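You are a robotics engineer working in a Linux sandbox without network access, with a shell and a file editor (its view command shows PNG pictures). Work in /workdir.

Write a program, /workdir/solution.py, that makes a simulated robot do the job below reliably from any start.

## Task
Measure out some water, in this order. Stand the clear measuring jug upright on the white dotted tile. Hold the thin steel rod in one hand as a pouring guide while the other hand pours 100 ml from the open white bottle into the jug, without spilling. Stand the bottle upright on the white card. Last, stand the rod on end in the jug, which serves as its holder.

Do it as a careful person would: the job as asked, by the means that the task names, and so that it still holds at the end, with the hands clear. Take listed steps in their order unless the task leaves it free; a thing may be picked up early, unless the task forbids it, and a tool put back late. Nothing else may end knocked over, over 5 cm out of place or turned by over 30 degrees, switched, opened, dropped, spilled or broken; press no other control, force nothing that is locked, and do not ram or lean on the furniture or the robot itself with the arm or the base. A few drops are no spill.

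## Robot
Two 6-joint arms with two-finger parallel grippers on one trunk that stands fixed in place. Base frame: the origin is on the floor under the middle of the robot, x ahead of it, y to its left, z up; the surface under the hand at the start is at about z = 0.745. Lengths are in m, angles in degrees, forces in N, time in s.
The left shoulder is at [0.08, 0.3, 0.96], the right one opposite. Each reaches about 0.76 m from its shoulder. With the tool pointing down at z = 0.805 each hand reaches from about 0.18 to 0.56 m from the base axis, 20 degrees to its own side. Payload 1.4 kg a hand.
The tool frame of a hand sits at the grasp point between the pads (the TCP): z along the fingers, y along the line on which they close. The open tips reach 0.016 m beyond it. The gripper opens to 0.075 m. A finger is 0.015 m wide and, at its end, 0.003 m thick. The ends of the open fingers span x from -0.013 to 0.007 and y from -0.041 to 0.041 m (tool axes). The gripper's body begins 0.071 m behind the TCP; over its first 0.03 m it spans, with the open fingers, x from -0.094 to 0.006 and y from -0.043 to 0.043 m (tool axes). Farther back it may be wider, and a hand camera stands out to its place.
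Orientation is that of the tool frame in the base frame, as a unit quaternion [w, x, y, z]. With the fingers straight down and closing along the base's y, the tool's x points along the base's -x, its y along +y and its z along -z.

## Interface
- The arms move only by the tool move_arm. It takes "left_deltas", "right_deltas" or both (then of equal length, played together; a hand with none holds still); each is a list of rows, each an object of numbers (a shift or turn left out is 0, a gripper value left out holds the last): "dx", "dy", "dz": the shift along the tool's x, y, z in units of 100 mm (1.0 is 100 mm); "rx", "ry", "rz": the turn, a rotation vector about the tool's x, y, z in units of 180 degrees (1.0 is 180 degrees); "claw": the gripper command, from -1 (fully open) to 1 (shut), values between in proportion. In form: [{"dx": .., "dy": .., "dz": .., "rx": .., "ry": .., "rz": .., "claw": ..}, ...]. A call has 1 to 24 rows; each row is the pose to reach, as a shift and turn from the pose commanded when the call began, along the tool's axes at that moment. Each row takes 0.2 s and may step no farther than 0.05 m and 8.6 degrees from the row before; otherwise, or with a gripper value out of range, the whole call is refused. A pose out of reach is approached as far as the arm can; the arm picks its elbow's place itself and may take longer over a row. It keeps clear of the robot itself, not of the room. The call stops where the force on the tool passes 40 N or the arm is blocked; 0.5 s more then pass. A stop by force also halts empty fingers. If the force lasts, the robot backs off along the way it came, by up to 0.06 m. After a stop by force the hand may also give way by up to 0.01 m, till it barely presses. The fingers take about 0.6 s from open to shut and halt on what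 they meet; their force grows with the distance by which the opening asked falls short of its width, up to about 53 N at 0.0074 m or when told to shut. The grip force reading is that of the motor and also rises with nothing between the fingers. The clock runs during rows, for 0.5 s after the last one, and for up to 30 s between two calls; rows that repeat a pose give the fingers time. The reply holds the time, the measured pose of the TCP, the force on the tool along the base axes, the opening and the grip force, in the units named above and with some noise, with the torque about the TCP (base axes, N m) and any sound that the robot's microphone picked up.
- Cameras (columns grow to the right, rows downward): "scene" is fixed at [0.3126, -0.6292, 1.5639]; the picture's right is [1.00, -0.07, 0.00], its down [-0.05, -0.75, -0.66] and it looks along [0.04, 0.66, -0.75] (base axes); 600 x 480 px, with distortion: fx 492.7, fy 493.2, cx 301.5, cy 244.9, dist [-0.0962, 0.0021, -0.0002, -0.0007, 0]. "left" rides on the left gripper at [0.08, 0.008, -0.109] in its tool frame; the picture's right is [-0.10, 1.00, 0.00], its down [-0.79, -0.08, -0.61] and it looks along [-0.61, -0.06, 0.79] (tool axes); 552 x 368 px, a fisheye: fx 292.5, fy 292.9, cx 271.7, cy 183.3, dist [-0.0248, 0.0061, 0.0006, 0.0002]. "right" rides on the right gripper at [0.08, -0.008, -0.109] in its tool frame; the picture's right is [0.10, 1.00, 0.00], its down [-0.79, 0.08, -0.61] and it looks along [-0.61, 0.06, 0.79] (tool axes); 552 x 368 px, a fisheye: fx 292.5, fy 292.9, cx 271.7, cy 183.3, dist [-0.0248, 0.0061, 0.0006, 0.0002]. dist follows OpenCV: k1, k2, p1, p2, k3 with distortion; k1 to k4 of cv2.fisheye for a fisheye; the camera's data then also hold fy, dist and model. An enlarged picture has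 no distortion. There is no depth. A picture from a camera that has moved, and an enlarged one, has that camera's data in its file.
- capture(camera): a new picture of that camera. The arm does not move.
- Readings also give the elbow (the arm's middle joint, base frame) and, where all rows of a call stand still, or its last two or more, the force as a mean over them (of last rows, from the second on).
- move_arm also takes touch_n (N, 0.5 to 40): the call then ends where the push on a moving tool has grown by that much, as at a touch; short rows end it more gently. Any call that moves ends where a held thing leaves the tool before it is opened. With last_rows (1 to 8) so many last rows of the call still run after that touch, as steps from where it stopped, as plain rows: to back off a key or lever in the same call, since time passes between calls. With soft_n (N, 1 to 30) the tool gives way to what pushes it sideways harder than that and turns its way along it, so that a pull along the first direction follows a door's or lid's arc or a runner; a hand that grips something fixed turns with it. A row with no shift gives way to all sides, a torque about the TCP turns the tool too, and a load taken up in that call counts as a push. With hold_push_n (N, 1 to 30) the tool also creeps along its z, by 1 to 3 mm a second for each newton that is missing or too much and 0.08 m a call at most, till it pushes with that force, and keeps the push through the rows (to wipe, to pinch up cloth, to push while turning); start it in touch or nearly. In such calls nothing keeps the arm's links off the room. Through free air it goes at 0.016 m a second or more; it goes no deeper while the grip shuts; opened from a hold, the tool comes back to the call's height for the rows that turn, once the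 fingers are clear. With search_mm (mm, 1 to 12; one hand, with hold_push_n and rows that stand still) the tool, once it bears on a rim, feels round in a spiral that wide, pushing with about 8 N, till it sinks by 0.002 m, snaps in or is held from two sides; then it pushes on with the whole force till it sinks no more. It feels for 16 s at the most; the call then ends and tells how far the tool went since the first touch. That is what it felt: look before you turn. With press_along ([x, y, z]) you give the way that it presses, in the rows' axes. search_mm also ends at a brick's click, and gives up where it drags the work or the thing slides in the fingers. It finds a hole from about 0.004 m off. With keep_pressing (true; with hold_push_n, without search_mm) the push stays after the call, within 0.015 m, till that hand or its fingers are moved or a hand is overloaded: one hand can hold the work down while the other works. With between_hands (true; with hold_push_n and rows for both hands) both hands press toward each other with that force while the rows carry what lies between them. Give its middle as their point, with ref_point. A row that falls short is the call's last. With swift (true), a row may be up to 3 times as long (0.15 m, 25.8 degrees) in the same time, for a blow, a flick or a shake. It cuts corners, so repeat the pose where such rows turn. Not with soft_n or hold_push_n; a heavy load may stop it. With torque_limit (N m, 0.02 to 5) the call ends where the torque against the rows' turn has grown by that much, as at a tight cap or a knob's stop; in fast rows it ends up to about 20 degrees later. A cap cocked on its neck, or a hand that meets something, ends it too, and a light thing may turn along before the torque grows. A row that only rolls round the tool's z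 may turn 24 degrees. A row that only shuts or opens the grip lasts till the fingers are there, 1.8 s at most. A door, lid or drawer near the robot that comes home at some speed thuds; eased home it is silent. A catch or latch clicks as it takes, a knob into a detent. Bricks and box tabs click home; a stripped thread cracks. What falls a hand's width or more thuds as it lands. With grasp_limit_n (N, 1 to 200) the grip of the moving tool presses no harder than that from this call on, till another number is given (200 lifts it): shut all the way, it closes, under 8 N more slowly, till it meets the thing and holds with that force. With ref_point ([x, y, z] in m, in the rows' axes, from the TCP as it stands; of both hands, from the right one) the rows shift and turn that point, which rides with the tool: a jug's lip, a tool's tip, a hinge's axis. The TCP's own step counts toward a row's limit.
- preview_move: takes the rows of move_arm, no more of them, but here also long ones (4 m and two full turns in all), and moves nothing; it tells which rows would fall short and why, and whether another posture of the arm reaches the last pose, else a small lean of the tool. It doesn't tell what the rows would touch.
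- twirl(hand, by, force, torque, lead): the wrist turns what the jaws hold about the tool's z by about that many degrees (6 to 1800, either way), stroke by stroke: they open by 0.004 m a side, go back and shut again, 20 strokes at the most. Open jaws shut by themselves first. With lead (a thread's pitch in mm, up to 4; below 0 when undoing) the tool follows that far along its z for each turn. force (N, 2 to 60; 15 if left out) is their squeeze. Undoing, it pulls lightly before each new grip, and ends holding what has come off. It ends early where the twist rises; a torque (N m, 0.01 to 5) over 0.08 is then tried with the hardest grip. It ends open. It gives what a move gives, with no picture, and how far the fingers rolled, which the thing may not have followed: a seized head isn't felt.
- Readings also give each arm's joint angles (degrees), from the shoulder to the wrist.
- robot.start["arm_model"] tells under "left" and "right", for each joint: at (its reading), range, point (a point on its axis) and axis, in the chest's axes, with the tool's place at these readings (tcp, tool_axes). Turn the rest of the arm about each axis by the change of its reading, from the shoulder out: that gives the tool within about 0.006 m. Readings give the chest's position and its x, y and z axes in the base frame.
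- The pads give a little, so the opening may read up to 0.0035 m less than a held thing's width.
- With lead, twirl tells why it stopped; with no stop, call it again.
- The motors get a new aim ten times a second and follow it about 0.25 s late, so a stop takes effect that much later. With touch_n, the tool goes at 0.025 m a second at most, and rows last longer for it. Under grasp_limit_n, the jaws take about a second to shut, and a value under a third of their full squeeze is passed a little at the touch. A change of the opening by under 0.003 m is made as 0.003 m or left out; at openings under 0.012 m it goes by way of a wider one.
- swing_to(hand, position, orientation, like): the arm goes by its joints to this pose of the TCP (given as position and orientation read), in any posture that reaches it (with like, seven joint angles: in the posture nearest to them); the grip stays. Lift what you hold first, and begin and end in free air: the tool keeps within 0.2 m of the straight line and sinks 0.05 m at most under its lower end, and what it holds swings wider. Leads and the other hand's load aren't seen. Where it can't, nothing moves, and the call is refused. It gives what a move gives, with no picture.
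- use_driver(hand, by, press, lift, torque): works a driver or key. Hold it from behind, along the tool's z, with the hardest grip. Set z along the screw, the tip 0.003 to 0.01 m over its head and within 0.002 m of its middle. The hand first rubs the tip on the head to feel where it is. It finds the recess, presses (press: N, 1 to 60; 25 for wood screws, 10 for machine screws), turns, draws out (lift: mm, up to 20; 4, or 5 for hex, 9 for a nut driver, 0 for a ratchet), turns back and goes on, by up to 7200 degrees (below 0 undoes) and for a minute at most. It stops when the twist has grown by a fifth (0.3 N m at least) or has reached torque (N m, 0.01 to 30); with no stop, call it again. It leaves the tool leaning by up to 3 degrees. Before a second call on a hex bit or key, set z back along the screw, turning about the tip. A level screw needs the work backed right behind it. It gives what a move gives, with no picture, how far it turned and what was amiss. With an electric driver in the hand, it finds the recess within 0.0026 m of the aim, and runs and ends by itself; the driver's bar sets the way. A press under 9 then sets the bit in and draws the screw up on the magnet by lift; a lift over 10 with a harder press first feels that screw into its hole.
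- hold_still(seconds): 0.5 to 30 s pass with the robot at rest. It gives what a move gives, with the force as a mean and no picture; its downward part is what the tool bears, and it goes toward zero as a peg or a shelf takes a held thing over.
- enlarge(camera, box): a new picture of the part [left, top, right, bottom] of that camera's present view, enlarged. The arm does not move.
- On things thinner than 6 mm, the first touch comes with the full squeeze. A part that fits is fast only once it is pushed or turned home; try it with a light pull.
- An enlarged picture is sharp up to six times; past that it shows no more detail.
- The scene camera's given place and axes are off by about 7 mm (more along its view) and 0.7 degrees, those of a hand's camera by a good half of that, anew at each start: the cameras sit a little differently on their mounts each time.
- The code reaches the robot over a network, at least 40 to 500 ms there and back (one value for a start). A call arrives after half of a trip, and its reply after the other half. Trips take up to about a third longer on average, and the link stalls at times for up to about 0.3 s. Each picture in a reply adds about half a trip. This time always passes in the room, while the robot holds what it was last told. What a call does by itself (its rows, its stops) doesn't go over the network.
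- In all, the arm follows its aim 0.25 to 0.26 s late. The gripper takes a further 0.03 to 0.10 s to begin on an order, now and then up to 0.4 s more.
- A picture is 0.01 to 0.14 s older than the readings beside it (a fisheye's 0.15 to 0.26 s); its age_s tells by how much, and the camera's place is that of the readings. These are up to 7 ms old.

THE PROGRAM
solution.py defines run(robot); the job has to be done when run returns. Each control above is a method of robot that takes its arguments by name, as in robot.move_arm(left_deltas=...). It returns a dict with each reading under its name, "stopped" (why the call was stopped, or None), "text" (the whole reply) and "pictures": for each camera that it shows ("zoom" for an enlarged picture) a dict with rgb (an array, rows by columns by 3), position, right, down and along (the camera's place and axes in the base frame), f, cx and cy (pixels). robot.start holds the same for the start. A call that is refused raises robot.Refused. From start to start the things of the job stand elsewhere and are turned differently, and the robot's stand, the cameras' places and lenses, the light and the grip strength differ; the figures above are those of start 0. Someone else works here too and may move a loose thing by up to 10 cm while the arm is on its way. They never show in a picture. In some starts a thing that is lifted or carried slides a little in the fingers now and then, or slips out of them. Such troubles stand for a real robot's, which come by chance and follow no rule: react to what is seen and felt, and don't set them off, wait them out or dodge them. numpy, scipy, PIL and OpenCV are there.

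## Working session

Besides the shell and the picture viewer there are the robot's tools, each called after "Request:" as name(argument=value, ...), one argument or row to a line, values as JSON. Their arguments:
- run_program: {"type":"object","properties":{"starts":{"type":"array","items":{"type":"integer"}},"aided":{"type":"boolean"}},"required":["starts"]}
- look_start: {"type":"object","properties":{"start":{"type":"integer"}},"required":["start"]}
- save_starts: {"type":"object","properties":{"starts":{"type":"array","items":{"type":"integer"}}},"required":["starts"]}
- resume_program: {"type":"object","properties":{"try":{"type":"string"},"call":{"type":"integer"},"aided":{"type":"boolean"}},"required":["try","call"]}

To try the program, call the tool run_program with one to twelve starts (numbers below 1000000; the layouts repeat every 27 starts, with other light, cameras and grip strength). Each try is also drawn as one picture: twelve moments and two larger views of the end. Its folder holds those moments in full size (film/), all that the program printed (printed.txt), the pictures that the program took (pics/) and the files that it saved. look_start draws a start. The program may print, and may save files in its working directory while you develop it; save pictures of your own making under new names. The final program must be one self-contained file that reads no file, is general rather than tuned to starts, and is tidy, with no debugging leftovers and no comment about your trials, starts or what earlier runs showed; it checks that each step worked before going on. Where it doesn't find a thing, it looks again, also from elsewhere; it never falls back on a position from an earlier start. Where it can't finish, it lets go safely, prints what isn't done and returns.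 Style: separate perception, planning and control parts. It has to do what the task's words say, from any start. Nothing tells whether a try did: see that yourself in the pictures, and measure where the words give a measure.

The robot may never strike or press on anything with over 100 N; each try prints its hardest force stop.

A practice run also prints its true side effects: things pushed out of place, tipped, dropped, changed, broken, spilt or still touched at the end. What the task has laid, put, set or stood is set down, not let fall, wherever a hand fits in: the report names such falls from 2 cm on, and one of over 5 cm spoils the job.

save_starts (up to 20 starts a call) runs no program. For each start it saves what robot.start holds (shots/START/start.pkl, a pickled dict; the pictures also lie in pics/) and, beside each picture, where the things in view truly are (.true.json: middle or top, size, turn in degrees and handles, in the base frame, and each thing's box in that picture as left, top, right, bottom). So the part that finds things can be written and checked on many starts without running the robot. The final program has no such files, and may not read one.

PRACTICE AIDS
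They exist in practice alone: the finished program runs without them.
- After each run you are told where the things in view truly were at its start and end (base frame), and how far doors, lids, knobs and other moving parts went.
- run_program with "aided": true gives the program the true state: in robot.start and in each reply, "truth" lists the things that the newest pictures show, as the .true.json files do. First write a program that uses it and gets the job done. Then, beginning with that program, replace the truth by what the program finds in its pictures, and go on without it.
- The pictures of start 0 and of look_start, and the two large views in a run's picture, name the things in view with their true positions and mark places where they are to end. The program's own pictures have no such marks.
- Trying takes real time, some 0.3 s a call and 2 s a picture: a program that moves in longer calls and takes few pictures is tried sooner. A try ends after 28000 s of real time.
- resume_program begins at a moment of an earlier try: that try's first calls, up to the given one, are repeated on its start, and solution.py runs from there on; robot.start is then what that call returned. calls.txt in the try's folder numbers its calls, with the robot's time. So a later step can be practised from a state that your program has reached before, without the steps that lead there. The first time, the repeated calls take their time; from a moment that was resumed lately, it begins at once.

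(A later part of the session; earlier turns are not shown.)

```bash
cd /workdir
grep -E "stop\]|pour |level|gauge" runs/028_start162/log.txt | sed 's/move_arm: right hand out of reach, approached as far as the arm can://' | cut -c1-260 | awk '!/level/ || /level tilt 8/' | head -30; sed -n 1,47p src/40_planning.py; sed -n 128,185p src/40_planning.py
```

```text
[229 t427 v97] pour bearing 110 back -0.012 slant 42 bottle 117.0 -0.9
[252 t458 v106] gauge usable 29
[322 t602 v120] level tilt 80.9 0.4 ml ['0.4/0.015']
[327 t611 v121] level tilt 81.9 -0.2 ml ['-0.2/0.017']
[348 t648 v130] level tilt 83.0 0.8 ml ['1.4/0.168', '0.4/0.118', '0.7/0.097', '0.4/0.127', '0.1/0.090', '3.9/0.122', '1.0/0.116', '0.6/0.144', '2.0/0.139']
[369 t685 v139] level tilt 84.0 9.9 ml ['9.6/0.068', '9.0/0.066', '9.7/0.060', '9.8/0.063', '9.9/0.062', '9.8/0.061', '9.5/0.057', '10.0/0.060', '10.3/0.062']
[370 t685 v139]   [stop]  row 4 (row 4: the arm would meet the other arm; short by 0.003 m and 2.0 degrees) [([-40.0, -2.0, 110.0, 37.0, -20.0, -67.0], 'rod'), ([48.0, -3.0, 127.0, 26.0, -38.0, -61.0], 'bottle')] 0.002
[375 t700 v139] pour bearing 110 back 0.003 slant 42 bottle 115.0 -0.9
[396 t728 v148] gauge usable 26
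[417 t771 v157] level tilt 82.1 8.2 ml ['9.0/0.172', '8.6/0.168', '8.9/0.176', '8.5/0.169', '8.7/0.179', '7.5/0.174', '8.3/0.178', '8.1/0.179', '7.7/0.180']
[438 t808 v166] level tilt 83.2 23.2 ml ['22.8/0.129', '23.9/0.126', '22.5/0.128', '23.2/0.130', '23.1/0.132', '23.0/0.128', '24.1/0.125', '23.3/0.129', '29.3/0.133']
[459 t844 v175] level tilt 84.2 28.1 ml ['28.2/0.145', '28.1/0.154', '29.2/0.159', '28.4/0.150', '29.0/0.145', '28.1/0.150', '27.7/0.139', '28.2/0.149', '28.0/0.150']
[460 t844 v175]   [stop]  row 3 (row 3: the arm would meet the other arm; short by 0.003 m and 2.0 degrees) [([-41.0, 1.0, 109.0, 38.0, -18.0, -82.0], 'rod'), ([44.0, -1.0, 124.0, 33.0, -35.0, -65.0], 'bottle')] 0.004
[465 t859 v175] pour bearing 110 back 0.003 slant 42 bottle 116.0 -0.9
[487 t886 v184] gauge usable 25
[492 t902 v185] level tilt 82.3 25.6 ml ['25.6/0.008']
[497 t912 v186] level tilt 83.4 27.3 ml ['27.3/0.006']
[502 t921 v187] level tilt 84.4 28.3 ml ['28.3/0.008']
[503 t921 v187]   [stop]  row 3 (row 3: the arm would meet the other arm; short by 0.003 m and 2.0 degrees) [([-41.0, 1.0, 109.0, 38.0, -18.0, -82.0], 'rod'), ([44.0, -1.0, 124.0, 33.0, -34.0, -64.0], 'bottle')] 0.004
[508 t937 v187] pour bearing 110 back 0.003 slant 42 bottle 116.0 -0.9
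[529 t962 v196] gauge usable 24
[534 t978 v197] level tilt 82.5 28.0 ml ['28.0/0.005']
[539 t987 v198] level tilt 83.6 28.7 ml ['28.7/0.007']
[544 t997 v199] level tilt 84.7 28.5 ml ['28.5/0.008']
[545 t997 v199]   [stop]  row 4 (row 4: the arm would meet the other arm; short by 0.003 m and 1.0 degrees) [([-41.0, 1.0, 109.0, 38.0, -18.0, -82.0], 'rod'), ([44.0, -0.0, 124.0, 33.0, -34.0, -64.0], 'bottle')] 0.005
[550 t1012 v199] pour bearing 110 back 0.003 slant 42 bottle 116.0 -0.9
[571 t1037 v208] gauge usable 24
[576 t1053 v209] level tilt 82.7 27.6 ml ['27.6/0.006']
[581 t1063 v210] level tilt 83.8 26.6 ml ['26.6/0.008']
[586 t1072 v211] level tilt 84.9 26.9 ml ['26.9/0.009']
# ======================================================================================
# Planning: free space
# ======================================================================================

# The arm as balls (x, y, z, radius) in the frames of its links.
LINK_BALLS = {1: [(0, 0, z, 0.038) for z in (0.1, 0.16, 0.22)],
              2: [(0, 0, 0, 0.05), (0.04, 0, 0.05, 0.045)] + [(x, 0, 0.06, 0.036) for x in (0.09, 0.14, 0.19, 0.245)],
              3: [(0.04, 0, 0.03, 0.035), (0.074, 0, 0.065, 0.04)]}
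PALM_BALLS = ([(-0.044, 0, z, 0.032) for z in (-0.166, -0.135, -0.105)]
              + [(0.09, 0, -0.122, 0.023), (0.055, 0, -0.122, 0.01), (0.02, 0, -0.122, 0.01)]
              + [(x, y, -0.08, 0.019) for x in (-0.011, -0.044, -0.077) for y in (-0.027, 0, 0.027)])
FINGER_BALLS = [(0, 0.002, 0.01, 0.007), (-0.003, 0.004, -0.002, 0.009), (-0.006, 0.006, -0.016, 0.012),
                (-0.006, 0.011, -0.036, 0.014), (-0.027, 0.008, -0.03, 0.014), (-0.006, 0.014, -0.055, 0.016),
                (-0.035, 0.014, -0.052, 0.016), (-0.06, 0.016, -0.052, 0.013), (-0.085, 0.018, -0.053, 0.011)]


def hand_balls(gap):
    return np.array(PALM_BALLS + [(x, side * (gap / 2 + y), z, r) for side in (-1, 1) for x, y, z, r in FINGER_BALLS])


def arm_balls(frames, hand):
    """Centres (..., n, 3) and radii of the balls that stand for the arm and for the hand with its load."""
    centres, radii = [], []
    for link, balls in [*LINK_BALLS.items(), (5, hand)]:
        balls, frame = np.array(balls, float), frames[..., link, :, :]
        centres.append(balls[:, :3] @ np.swapaxes(frame[..., :3, :3], -1, -2) + frame[..., None, :3, 3])
        radii.append(balls[:, 3])
    return np.concatenate(centres, -2), np.concatenate(radii)


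def block(low, high):
    """An obstacle is a function that gives the distance of points from it."""
    middle, half = (np.array(high) + low) / 2, (np.array(high) - low) / 2

    def distance(points):
        out = np.abs(points - middle) - half
        return norm(np.maximum(out, 0)) + np.minimum(out.max(-1), 0)
    return distance


def post(place, radius, top):
    def distance(points):
        out = np.stack([norm(points[..., :2] - place[:2]) - radius, points[..., 2] - top], -1)
        return norm(np.maximum(out, 0)) + np.minimum(out.max(-1), 0)
    return distance



class Space:
    """What one arm, with a given hand and load, may do among obstacles."""

    def __init__(self, model, hand, obstacles):
        self.model, self.hand, self.obstacles = model, hand, obstacles

    def distances(self, joints):
        """Distance from each obstacle, along the last axis; negative where the posture is out of reach."""
        joints = np.asarray(joints)
        reached = self.model.slack(joints) >= 0
        out = np.full((*joints.shape[:-1], len(self.obstacles) + 2), -1.0)
        if reached.any():
            frames = self.model.frames(joints[reached])
            centres, radii = arm_balls(frames, self.hand)
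            # The base joint would have to race if the wrist came close to its axis.
            off_axis = (frames[:, 4, :3, 3] - frames[:, 0, :3, 3])[:, None] @ frames[:, 0, :3, :1]
            out[reached] = np.stack([off_axis.ravel() - 0.07, self.from_own_arm(frames, centres[:, -len(self.hand):])]
                                    + [(obstacle(centres) - radii).min(-1) for obstacle in self.obstacles], -1)
        return out

    def clearance(self, joints):
        return self.distances(joints).min(-1)

    def from_own_arm(self, frames, centres):
        """Room between the hand's balls and the arm's foot and upper link."""
        upper = (centres - frames[:, 1, None, :3, 3]) @ frames[:, 1, :3, :3]
        upper[..., 2] -= np.clip(upper[..., 2], 0, 0.22)
        shoulder = post(self.model.base[:3, 3], 0.06, 1.0)
        return (np.minimum(norm(upper) - 0.052, shoulder(centres)) - self.hand[:, 3]).min(-1)

    def rooms(self, tools):
        """How much room each obstacle and the joints' limits leave at these poses of the tool."""
        joints = self.model.solve(tools)
        return np.concatenate([self.distances(joints), 0.2 * self.model.slack(joints)[..., None]], -1)

    def room(self, tools):
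        return self.rooms(tools).min(-1)

    def room_to_approach(self, tools, distance, height=0.0):
        return np.min([self.room(backed(tools, share * distance, share * height)) for share in (0, 0.5, 1)], 0)

    def with_hand(self, gap, load=np.empty((0, 4))):
        return Space(self.model, np.vstack([hand_balls(gap), load]), self.obstacles)

    def with_obstacles(self, *more):
        return Space(self.model, self.hand, [*self.obstacles, *more])

    def as_obstacle(self, joints):
        return cluster(np.c_[arm_balls(self.model.frames(joints), self.hand)])

    def level_way(self, start, goal, detours=True, margin=0.014):
        """Poses of the tool that lead from start to goal, turning about the vertical only, or None."""
        ends = self.rooms(np.array([start, goal])) - 0.002

        def free(a, b):
            tools = line(a, b, 0.015, rad(6))
            allowed = [end + 0.1 * norm(tools[:, None, :3, 3] - at[:3, 3]) for end, at in zip(ends, (start, goal))]
```

```bash
cd /workdir; wc -l src/*.py; cat src/40_planning.py
```

```text
    22 src/00_head.py
   117 src/10_geometry.py
   137 src/20_model.py
    94 src/25_things.py
    99 src/30_views.py
   108 src/32_tile.py
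    95 src/34_outlines.py
   241 src/36_finding.py
   205 src/38_water.py
   261 src/40_planning.py
   286 src/44_moves.py
   176 src/50_control.py
   323 src/54_cell.py
   335 src/60_task.py
  2499 total
# ======================================================================================
# Planning: free space
# ======================================================================================

# The arm as balls (x, y, z, radius) in the frames of its links.
LINK_BALLS = {1: [(0, 0, z, 0.038) for z in (0.1, 0.16, 0.22)],
              2: [(0, 0, 0, 0.05), (0.04, 0, 0.05, 0.045)] + [(x, 0, 0.06, 0.036) for x in (0.09, 0.14, 0.19, 0.245)],
              3: [(0.04, 0, 0.03, 0.035), (0.074, 0, 0.065, 0.04)]}
PALM_BALLS = ([(-0.044, 0, z, 0.032) for z in (-0.166, -0.135, -0.105)]
              + [(0.09, 0, -0.122, 0.023), (0.055, 0, -0.122, 0.01), (0.02, 0, -0.122, 0.01)]
              + [(x, y, -0.08, 0.019) for x in (-0.011, -0.044, -0.077) for y in (-0.027, 0, 0.027)])
FINGER_BALLS = [(0, 0.002, 0.01, 0.007), (-0.003, 0.004, -0.002, 0.009), (-0.006, 0.006, -0.016, 0.012),
                (-0.006, 0.011, -0.036, 0.014), (-0.027, 0.008, -0.03, 0.014), (-0.006, 0.014, -0.055, 0.016),
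                (-0.035, 0.014, -0.052, 0.016), (-0.06, 0.016, -0.052, 0.013), (-0.085, 0.018, -0.053, 0.011)]


def hand_balls(gap):
    return np.array(PALM_BALLS + [(x, side * (gap / 2 + y), z, r) for side in (-1, 1) for x, y, z, r in FINGER_BALLS])


def arm_balls(frames, hand):
    """Centres (..., n, 3) and radii of the balls that stand for the arm and for the hand with its load."""
    centres, radii = [], []
    for link, balls in [*LINK_BALLS.items(), (5, hand)]:
        balls, frame = np.array(balls, float), frames[..., link, :, :]
        centres.append(balls[:, :3] @ np.swapaxes(frame[..., :3, :3], -1, -2) + frame[..., None, :3, 3])
        radii.append(balls[:, 3])
    return np.concatenate(centres, -2), np.concatenate(radii)


def block(low, high):
    """An obstacle is a function that gives the distance of points from it."""
    middle, half = (np.array(high) + low) / 2, (np.array(high) - low) / 2

    def distance(points):
        out = np.abs(points - middle) - half
        return norm(np.maximum(out, 0)) + np.minimum(out.max(-1), 0)
    return distance


def post(place, radius, top):
    def distance(points):
        out = np.stack([norm(points[..., :2] - place[:2]) - radius, points[..., 2] - top], -1)
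        return norm(np.maximum(out, 0)) + np.minimum(out.max(-1), 0)
    return distance


def cluster(balls):
    centres, radii = balls[:, :3], balls[:, 3]

    def distance(points):
        square = (points ** 2).sum(-1)[..., None] - 2 * points @ centres.T + (centres ** 2).sum(-1)
        return (np.sqrt(np.maximum(square, 0)) - radii).min(-1)
    return distance


def shell(pose, outline):
    """A thin wall that comes from turning an outline of (radius, height) points about the z axis."""
    back, starts, steps = inverse(pose), outline[:-1], np.diff(outline, axis=0)

    def distance(points):
        local = apply(back, points)
        off = np.stack([norm(local[..., :2]), local[..., 2]], -1)[..., None, :] - starts
        share = np.clip((off * steps).sum(-1) / (steps ** 2).sum(-1), 0, 1)
        return norm(off - share[..., None] * steps).min(-1)
    return distance


def widened(obstacle, margin):
    return lambda points: obstacle(points) - margin


def bench_top(points):
    return points[..., 2] - BENCH


def brink(bench_edge):
    """Keeps a load over the bench. It bears only on the last of an arm's balls, which belongs to the load."""
    def distance(points):
        out = np.full(points.shape[:-1], np.inf)
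        out[..., -1] = points[..., -1, 0] - bench_edge - 0.04
        return out
    return distance


def furniture(bench_edge):
    """The robot's stand and mast, and the wall and the wall cupboard behind the bench's front edge."""
    return [block([-0.08, -0.44, 0], [0.175, 0.44, 0.86]), post(np.array([-0.047, 0]), 0.035, 2.0),
            block([bench_edge + 0.44, -2, 0], [2, 2, 2]), block([bench_edge + 0.2, -0.08, 1.145], [2, 2, 2])]


def obstacles(scene, without=()):
    out = [bench_top, *furniture(scene.bench_edge)]
    for name, pose in scene.poses.items():
        if name in without:
            continue
        if name == "jug":
            out += [shell(pose, JUG_OUTLINE), cluster(placed(pose, JUG_FITTINGS))]
        elif name == "bottle":
            out.append(widened(cluster(placed(pose, BOTTLE_BALLS)), 0.005))
        elif name == "rod":
            out.append(cluster(placed(pose, ROD_BALLS)))
        elif name in ("tile", "cap"):
            out.append(post(pose[:3, 3], 0.07 if name == "tile" else CAP_RADIUS, TILE_TOP))
    return out


def connect(start, goal, stops, free):
    """A way to the goal through some of the stops, along which each leg is free; or None."""
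    trees = [[start]], [[goal]]  # the ways found so far from either end
    for stop in stops:
        ways = []
        for tree in trees:
            near = sorted(tree[1:], key=lambda way: np.abs(way[-1] - stop).sum())[:2]
            ways.append(next(([*way, stop] for way in [tree[0], *near] if free(way[-1], stop)), None))
            tree += filter(None, ways[-1:])
        if all(ways):
            return ways[0][1:] + ways[1][-2::-1]
    return None


def in_sight(eyes, targets, blockers):
    """For each eye and target, whether nothing lies between them."""
    share = np.linspace(0.04, 0.9, 24)[:, None]
    points = eyes[:, None, None] * share + np.asarray(targets)[:, None] * (1 - share)
    return np.min([blocker(points).min(-1) for blocker in blockers], 0) > 0.002


class Space:
    """What one arm, with a given hand and load, may do among obstacles."""

    def __init__(self, model, hand, obstacles):
        self.model, self.hand, self.obstacles = model, hand, obstacles

    def distances(self, joints):
        """Distance from each obstacle, along the last axis; negative where the posture is out of reach."""
        joints = np.asarray(joints)
        reached = self.model.slack(joints) >= 0
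        out = np.full((*joints.shape[:-1], len(self.obstacles) + 2), -1.0)
        if reached.any():
            frames = self.model.frames(joints[reached])
            centres, radii = arm_balls(frames, self.hand)
            # The base joint would have to race if the wrist came close to its axis.
            off_axis = (frames[:, 4, :3, 3] - frames[:, 0, :3, 3])[:, None] @ frames[:, 0, :3, :1]
            out[reached] = np.stack([off_axis.ravel() - 0.07, self.from_own_arm(frames, centres[:, -len(self.hand):])]
                                    + [(obstacle(centres) - radii).min(-1) for obstacle in self.obstacles], -1)
        return out

    def clearance(self, joints):
        return self.distances(joints).min(-1)

    def from_own_arm(self, frames, centres):
        """Room between the hand's balls and the arm's foot and upper link."""
        upper = (centres - frames[:, 1, None, :3, 3]) @ frames[:, 1, :3, :3]
        upper[..., 2] -= np.clip(upper[..., 2], 0, 0.22)
        shoulder = post(self.model.base[:3, 3], 0.06, 1.0)
        return (np.minimum(norm(upper) - 0.052, shoulder(centres)) - self.hand[:, 3]).min(-1)

    def rooms(self, tools):
        """How much room each obstacle and the joints' limits leave at these poses of the tool."""
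        joints = self.model.solve(tools)
        return np.concatenate([self.distances(joints), 0.2 * self.model.slack(joints)[..., None]], -1)

    def room(self, tools):
        return self.rooms(tools).min(-1)

    def room_to_approach(self, tools, distance, height=0.0):
        return np.min([self.room(backed(tools, share * distance, share * height)) for share in (0, 0.5, 1)], 0)

    def with_hand(self, gap, load=np.empty((0, 4))):
        return Space(self.model, np.vstack([hand_balls(gap), load]), self.obstacles)

    def with_obstacles(self, *more):
        return Space(self.model, self.hand, [*self.obstacles, *more])

    def as_obstacle(self, joints):
        return cluster(np.c_[arm_balls(self.model.frames(joints), self.hand)])

    def level_way(self, start, goal, detours=True, margin=0.014):
        """Poses of the tool that lead from start to goal, turning about the vertical only, or None."""
        ends = self.rooms(np.array([start, goal])) - 0.002

        def free(a, b):
            tools = line(a, b, 0.015, rad(6))
            allowed = [end + 0.1 * norm(tools[:, None, :3, 3] - at[:3, 3]) for end, at in zip(ends, (start, goal))]
            return (self.rooms(tools) >= np.minimum(margin, np.minimum(*allowed))).all()

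        if ends.min() < -0.02:
            return None
        if free(start, goal):
            return [goal]
        if not detours:
            return None
        count = 1200
        spread = RANDOM.uniform(0.2, 1, (count, 1))
        away = spread * RANDOM.normal(size=(count, 3)) * [0.1, 0.1, 0.05]
        away[:, 2] = np.abs(away[:, 2])
        stops = shift(away) @ blend(start, goal, RANDOM.uniform(0, 1, count))
        stops[:, :3, :3] = (turn(Z, spread[:, 0] * RANDOM.normal(0, 0.5, count)) @ stops)[:, :3, :3]
        stops = stops[self.room(stops) >= margin + 0.002]
        detour = sum(norm(stops[:, :3, 3] - end[:3, 3]) for end in (start, goal)) + stops[:, 2, 3]
        return connect(start, goal, stops[np.argsort(detour)][:250], free)

    def route(self, start, goal, margin=0.025):
        """Joint postures that lead from start to goal, or None."""
        start = np.clip(start, JOINT_LOW + self.model.zeros + 1e-6, JOINT_HIGH + self.model.zeros - 1e-6)
        ends = self.distances([start, goal]) - 0.002

        def free(a, b):
            joints = np.linspace(a, b, int(np.abs(b - a).max() / 0.04) + 2)
            allowed = [end + 0.04 * np.abs(joints - at).max(1, keepdims=True) for end, at in zip(ends, (start, goal))]
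            return (self.distances(joints) >= np.minimum(margin, np.minimum(*allowed))).all()

        if free(start, goal):
            return [goal]
        spread, share = RANDOM.uniform(0.25, 0.95, (800, 1)) ** 2, RANDOM.beta(0.5, 0.5, (800, 1))
        stops = start + (goal - start) * share + spread * RANDOM.normal(size=(800, 6))
        stops = stops[self.clearance(stops) >= margin]
        stops = stops[np.argsort(norm(stops - start) + norm(stops - goal))]
        return connect(start, goal, stops, free)

    def viewpoints(self, target, radius, distances, elevations, margin=0.03):
        """Postures from which a ball round the target shows whole, beyond the fingertips."""
        count = 6000
        distance, elevation = RANDOM.uniform(*distances, count), RANDOM.uniform(*elevations, count)
        azimuth, spin = RANDOM.uniform(-math.pi, math.pi, (2, count))
        spare = np.maximum(rad(14) - radius / distance, 0)
        across, down = RANDOM.uniform(-0.4, 0.4, count), rad(-22) + spare * RANDOM.uniform(-1, 1, count)
        cameras = (tool_pose(target, azimuth, elevation, spin) @ shift(np.outer(-distance, UP))
                   @ turn(Y, -across) @ turn(X, down))
        joints = self.model.solve(cameras @ inverse(self.model.mount))
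        return joints[self.clearance(joints) >= margin]


def varied(postures, start, count):
    """Postures as unlike each other as may be, in an order that makes for short ways."""
    if not len(postures):
        return []
    chosen = [postures[norm(postures - start).argmin()]]
    weights = np.array([1, 1.5, 1.5, 1.2, 1.2, 0.6])
    while len(chosen) < count:
        chosen.append(postures[np.min([norm((postures - c) * weights) for c in chosen], 0).argmax()])
    tour = [start]
    while chosen:
        tour.append(chosen.pop(int(np.argmin([np.abs(c - tour[-1]).max() for c in chosen]))))
    return tour[1:]


def arm_views(model, postures, start, target, count):
    """Postures, each near the one before, from which the target is seen closely and from different sides."""
    rays = (model.tool(postures) @ model.mount)[:, :3, 3] - target
    chosen, apart = [], np.full(len(postures), rad(45))
    for _ in range(min(count, len(postures))):
        effort = np.abs(postures - start).max(1)
        index = (4 * apart - 4 * norm(rays) - 2 * np.abs(unit(rays)[:, 2] - 0.8) - 0.4 * effort).argmax()
        apart = np.minimum(apart, np.arccos(np.clip(unit(rays) @ unit(rays[index]), -1, 1)))
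        start = postures[index]
        chosen.append(start)
    return chosen
```

```bash
cd /workdir; cat src/60_task.py
```

```text
# ======================================================================================
# The job
# ======================================================================================

WANTED = 100.0  # millilitres
PORTION = 20.0  # more than this at a time would splash
LAST_SIPS = 40.0  # for the last millilitres the bottle is tipped only for a moment at a time
READY_TILT = rad(50)  # no water runs yet
TRIES = 8


class Job(Cell):
    def __init__(self, robot):
        super().__init__(robot)
        self.depth = 0.0  # of the water in the jug
        self.tilt = READY_TILT  # the bottle can be tipped this far before more water runs
        self.steps = {self.get_bearings: "finding the things",
                      self.stand_jug: "standing the jug on the tile",
                      self.pour_water: "pouring the water along the rod",
                      self.stand_bottle: "standing the bottle on the card",
                      self.stand_rod: "standing the rod in the jug"}
        self.done = set()

    def work(self):
        """Do the steps in their order, each till it has worked or has gone wrong too often."""
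        failures, troubled = dict.fromkeys(self.steps, 0), False
        while len(self.done) < len(self.steps) and max(failures.values()) < TRIES:
            step = next(step for step in self.steps if step not in self.done)
            try:
                if troubled:
                    self.recover()
                troubled = False
                step()
                self.done.add(step)
            except Trouble as trouble:
                print(f"Trouble in {self.steps[step]}: {trouble}.")
                failures[step] += 1
                troubled = True

    def finish(self):
        """Put down whatever is still in hand, and tell what is not done."""
        for arm in self.arms[::-1] * 2:
            try:
                self.recover()
                if arm.held:
                    self.put_back(arm)
                self.park(arm)
            except Trouble as trouble:
                print(f"Trouble in clearing the {arm.name} hand: {trouble}.")
        for step, words in self.steps.items():
            if step not in self.done:
                print(f"Not done: {words}.")
        print(f"The jug holds about {jug_volume(self.depth):.0f} ml.")

    # ---------------------------------------------------------------- the jug

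    def plan_jug(self):
        """The arm that is to move the jug, and its grasp."""
        jug, tile = self.scene["jug"], self.scene.place("tile")
        plans = [(plan_jug_grasp(self.space(arm, ["jug"], alone=True), jug, tile), arm) for arm in self.arms]
        plans = [(plan[0] + 0.3 * (arm is self.left), arm, plan[1]) for plan, arm in plans if plan]
        if not plans:
            raise Trouble("neither hand can take the jug to the tile")
        return max(plans, key=lambda plan: plan[0])[1:]

    def take_jug(self):
        self.locate("jug", self.nearest(self.scene.place("jug")))
        arm, grasp = self.plan_jug()
        self.park(self.other(arm))
        self.take(arm, "jug", self.scene["jug"] @ grasp)
        self.lift(arm)
        return arm

    def jug_off_tile(self):
        return norm(self.scene.place("jug") - self.scene.place("tile"))

    def stand_jug(self):
        for arm in self.arms:
            if arm.held and not (arm.held == "jug" and self.plan_carry(arm, self.scene.place("tile"))):
                self.put_back(arm)
                self.park(arm)
        arm = next((arm for arm in self.arms if arm.held), None) or self.take_jug()
        helper, place = self.other(arm), self.scene.place("tile")
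        pose = self.carry(arm, place)
        self.locate_tile(helper)
        if norm(self.scene.place("tile") - place) > 0.008:
            raise Trouble("the tile has been moved")
        self.check_hold(arm)
        self.set_down(arm, pose)
        self.locate("jug", arm)
        self.park(arm)
        if self.jug_off_tile() > 0.012:
            raise Trouble("the jug does not stand in the middle of the tile")

    def check_jug(self, arm):
        """Make sure that the jug still stands on the tile."""
        self.locate("jug", arm)
        if self.jug_off_tile() > 0.018:
            self.done.discard(self.stand_jug)
            raise Trouble("the jug no longer stands on the tile")

    # ---------------------------------------------------------------- the pouring

    def take_rod(self):
        """Pick the rod up so that it points along the fingers."""
        arm = self.left
        for _ in range(3):
            self.locate("rod", arm)
            tools = plan_rod_raising(self.space(arm, ["rod"]), self.scene["rod"])
            if tools is not None:
                break
            self.shift_rod()
        else:
            raise Trouble("there is no room to raise the rod")
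        self.take(arm, "rod", tools[0])
        arm.grip(0, LIGHT_GRIP)
        self.link.wait(1)
        arm.in_hand = ROD_IN_LINE
        arm.glide(*tools[1:], step=0.012, swing=rad(4))
        arm.settle(0.002, 2)
        arm.grip(0)
        self.lift(arm)
        self.park(arm)
        if self.check_hold(arm) < 0.8 * GOOD_MATCH["rod"] or tilt_of(inverse(ROD_IN_LINE) @ arm.in_hand) > rad(20):
            self.put_back(arm)
            raise Trouble("the rod did not swing into line")

    def shift_rod(self):
        arm = self.left
        plan = plan_rod_shift(self.space(arm, ["rod"]), self.scene)
        if plan is None:
            raise Trouble("the rod cannot be picked up")
        pinch, tool, way = plan
        self.take(arm, "rod", pinch)
        self.lift(arm)
        arm.haul(*way)
        self.set_down(arm, raised(tool, 0.002) @ arm.in_hand)

    def holds_rod_in_line(self):
        if self.left.held and tilt_of(self.left.in_hand) < rad(120):
            self.put_back(self.left)
        return bool(self.left.held)

    def plan_pours(self, bottle_in_hand):
        guiding, pouring = (self.space(arm, ["bottle"], alone=True) for arm in self.arms)
        dots = apply(self.scene.dots(), TILE_DOTS)
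        dots = dots[norm(dots - self.scene.place("jug")) < 0.04]
        return guided_pours(guiding, pouring, self.scene["jug"], bottle_in_hand, self.left.in_hand, dots)

    def grasp_for_pouring(self, tools):
        """The first of these grasps that leaves a choice of pours however the bottle sags, or the next best."""
        best, most = None, 0
        for tool in tools:
            in_hand = inverse(tool) @ self.scene["bottle"]
            ways = sum(min(len(self.plan_pours(turn(Y, sag) @ in_hand)), 5) for sag in rad([-2.5, 2.5]))
            if ways > most:
                best, most = tool, ways
            if most == 10:
                break
        return best

    def take_bottle(self, to_pour):
        arm = self.right
        self.locate("card", arm)
        self.locate("bottle", arm)
        tools = bottle_grasps(self.space(arm, ["bottle"]), self.scene["bottle"], self.scene.place("card"))
        tool = self.grasp_for_pouring(tools) if to_pour else next(iter(tools), None)
        if tool is None:
            raise Trouble("there is no grasp of the bottle that would do")
        self.take(arm, "bottle", tool)
        self.lift(arm)
        self.check_hold(arm)

    def choose_pour(self):
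        """The pour, the pose of the hand with the rod, and the way by which the bottle gets there."""
        left, right = self.left, self.right
        for pour, turned, guide in self.plan_pours(right.in_hand):
            waiting = self.space(left).as_obstacle(left.model.solve(backed(guide, ROD_ENTRY)))
            space = self.space(right, alone=True).with_obstacles(waiting)
            way = space.level_way(right.aim, pour.bottle(0.0) @ inverse(turned))
            if way:
                right.in_hand = turned
                return pour, guide, way
        self.put_back(right)
        raise Trouble("there is no way to pour")

    def line_up(self):
        """Bring the rod into the jug's mouth and the bottle beside the jug. Returns the pour."""
        left, right, jug = self.left, self.right, self.scene["jug"]
        pour, guide, way = self.choose_pour()
        ready = left.model.solve(backed(guide, ROD_ENTRY))
        self.go(left, ready)
        if not still_there("jug", [left.look()], self.scene):
            self.check_jug(left)
            if apart("jug", self.scene["jug"], jug) > 0.006:
                raise Trouble("the jug has been moved")
            self.go(left, ready)
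        right.haul(*way)
        self.check_hold(right)
        left.glide(guide)
        left.settle()
        left.relax()
        return pour

    @property
    def missing(self):
        return WANTED - jug_volume(self.depth)

    def tip(self, pour, tilt):
        arm = self.right
        start = tilt_of(arm.aim @ arm.in_hand)
        tilts = np.linspace(start, tilt, 2 + int(abs(tilt - start) / rad(3)))[1:]
        arm.glide(*pour.bottle(tilts) @ inverse(arm.in_hand), swing=rad(3))

    def read_level(self, gauge, picture):
        """Wait till the water in the jug is calm, and note its depth. Returns whether it could be seen."""
        readings = []
        for count in range(11):
            self.link.wait(2)
            reading = gauge.measure(picture())
            if reading is not None:
                readings.append(reading)
                depth = gauge.level(readings, count < 8)
                if depth is not None:
                    self.depth = depth
                    return True
        return False

    def dose(self, pour):
        """Tip the bottle further by portions, which get smaller as the jug fills."""
        left, right = self.left, self.right
        self.tip(pour, READY_TILT)
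        right.settle()
        self.check_hold(right)
        wide = left.look()

        def picture():
            return left.zoom(wide, ring(self.scene.place("tile"), 0.072))

        gauge = WaterGauge([picture() for _ in range(5)], self.scene, self.depth)
        if gauge.usable.sum() < 10:
            raise Trouble("too few of the tile's dots show through the jug")
        self.tilt = max(READY_TILT, self.tilt - rad(3))
        while self.missing > 2:
            if self.tilt >= POUR_TILTS[-1]:
                raise Trouble("the bottle has run dry")
            if not (left.has("rod") and right.has("bottle")):
                raise Trouble("a hand has lost its hold")
            missing = self.missing
            self.tip(pour, tilt_to_pour(self.tilt, min(missing, PORTION)))
            if missing > LAST_SIPS:
                self.link.wait(2.5)
            self.tip(pour, self.tilt - rad(3))
            if not self.read_level(gauge, picture):
                raise Trouble("the water's level is not to be seen")
            gone = PORTION if missing > LAST_SIPS else np.clip(missing - self.missing, 3, PORTION)
            self.tilt = tilt_to_pour(self.tilt, gone)

    def pour_water(self):
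        if not self.holds_rod_in_line():
            self.take_rod()
        if not self.right.held:
            self.take_bottle(True)
        pour = self.line_up()
        try:
            self.dose(pour)
        finally:
            self.tip(pour, 0.0)
            self.left.glide(backed(self.left.aim, ROD_ENTRY))

    # ---------------------------------------------------------------- the clearing up

    def bottle_stands_on_card(self):
        self.park(self.right)
        self.park(self.left)
        self.locate("bottle", self.right)
        self.locate("card", self.right)
        return (np.abs(apply(inverse(self.scene["card"]), self.scene.place("bottle"))[:2]) < CARD_HALF - 0.024).all()

    def stand_bottle(self):
        arm = self.right
        if arm.held and not self.plan_carry(arm, self.scene.place("card")):
            self.put_back(arm)
        if not arm.held:
            if self.bottle_stands_on_card():
                return
            self.take_bottle(False)
        pose = self.carry(arm, self.scene.place("card"))
        self.check_hold(arm)
        self.set_down(arm, pose)
        if not self.bottle_stands_on_card():
            raise Trouble("the bottle does not stand on the card")

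    def rod_stands_in_jug(self):
        views = []
        for arm in self.arms:
            views += self.observe(arm, "jug")
            self.park(arm)
        if not views:
            raise Trouble("there is no view into the jug")
        jug = refit("jug", views, self.scene["jug"], 0.005)[0]
        rod, match = find_rod_in_jug(views, jug)
        if match > ROD_IN_JUG_MATCH:
            self.scene.poses.update(jug=jug, rod=rod)
        return match > ROD_IN_JUG_MATCH

    def stand_rod(self):
        arm, helper = self.left, self.right
        if not self.holds_rod_in_line():
            if apart("rod", self.scene["rod"], self.scene["jug"]) < 0.12 and self.rod_stands_in_jug():
                return
            self.take_rod()
        self.park(arm)
        self.check_jug(helper)
        self.park(helper)
        plan = plan_rod_rest(self.space(arm), self.scene["jug"], arm.in_hand)
        if plan is None:
            raise Trouble("there is no way to stand the rod in the jug")
        above, inside = np.array(plan) @ arm.in_hand
        self.go(arm, arm.model.solve(plan[0]))
        self.check_hold(arm)
        if apart("rod", plan[0] @ arm.in_hand, above) > 0.012:
            raise Trouble("the rod has slid in the fingers")
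        arm.glide(above @ inverse(arm.in_hand))
        arm.settle()
        arm.glide(raised(inside, CARRY) @ inverse(arm.in_hand), step=0.012)
        self.set_down(arm, inside, ROD_RELEASE)
        if not self.rod_stands_in_jug():
            raise Trouble("the rod is not to be seen in the jug")


def run(robot):
    job = Job(robot)
    job.work()
    job.finish()
```

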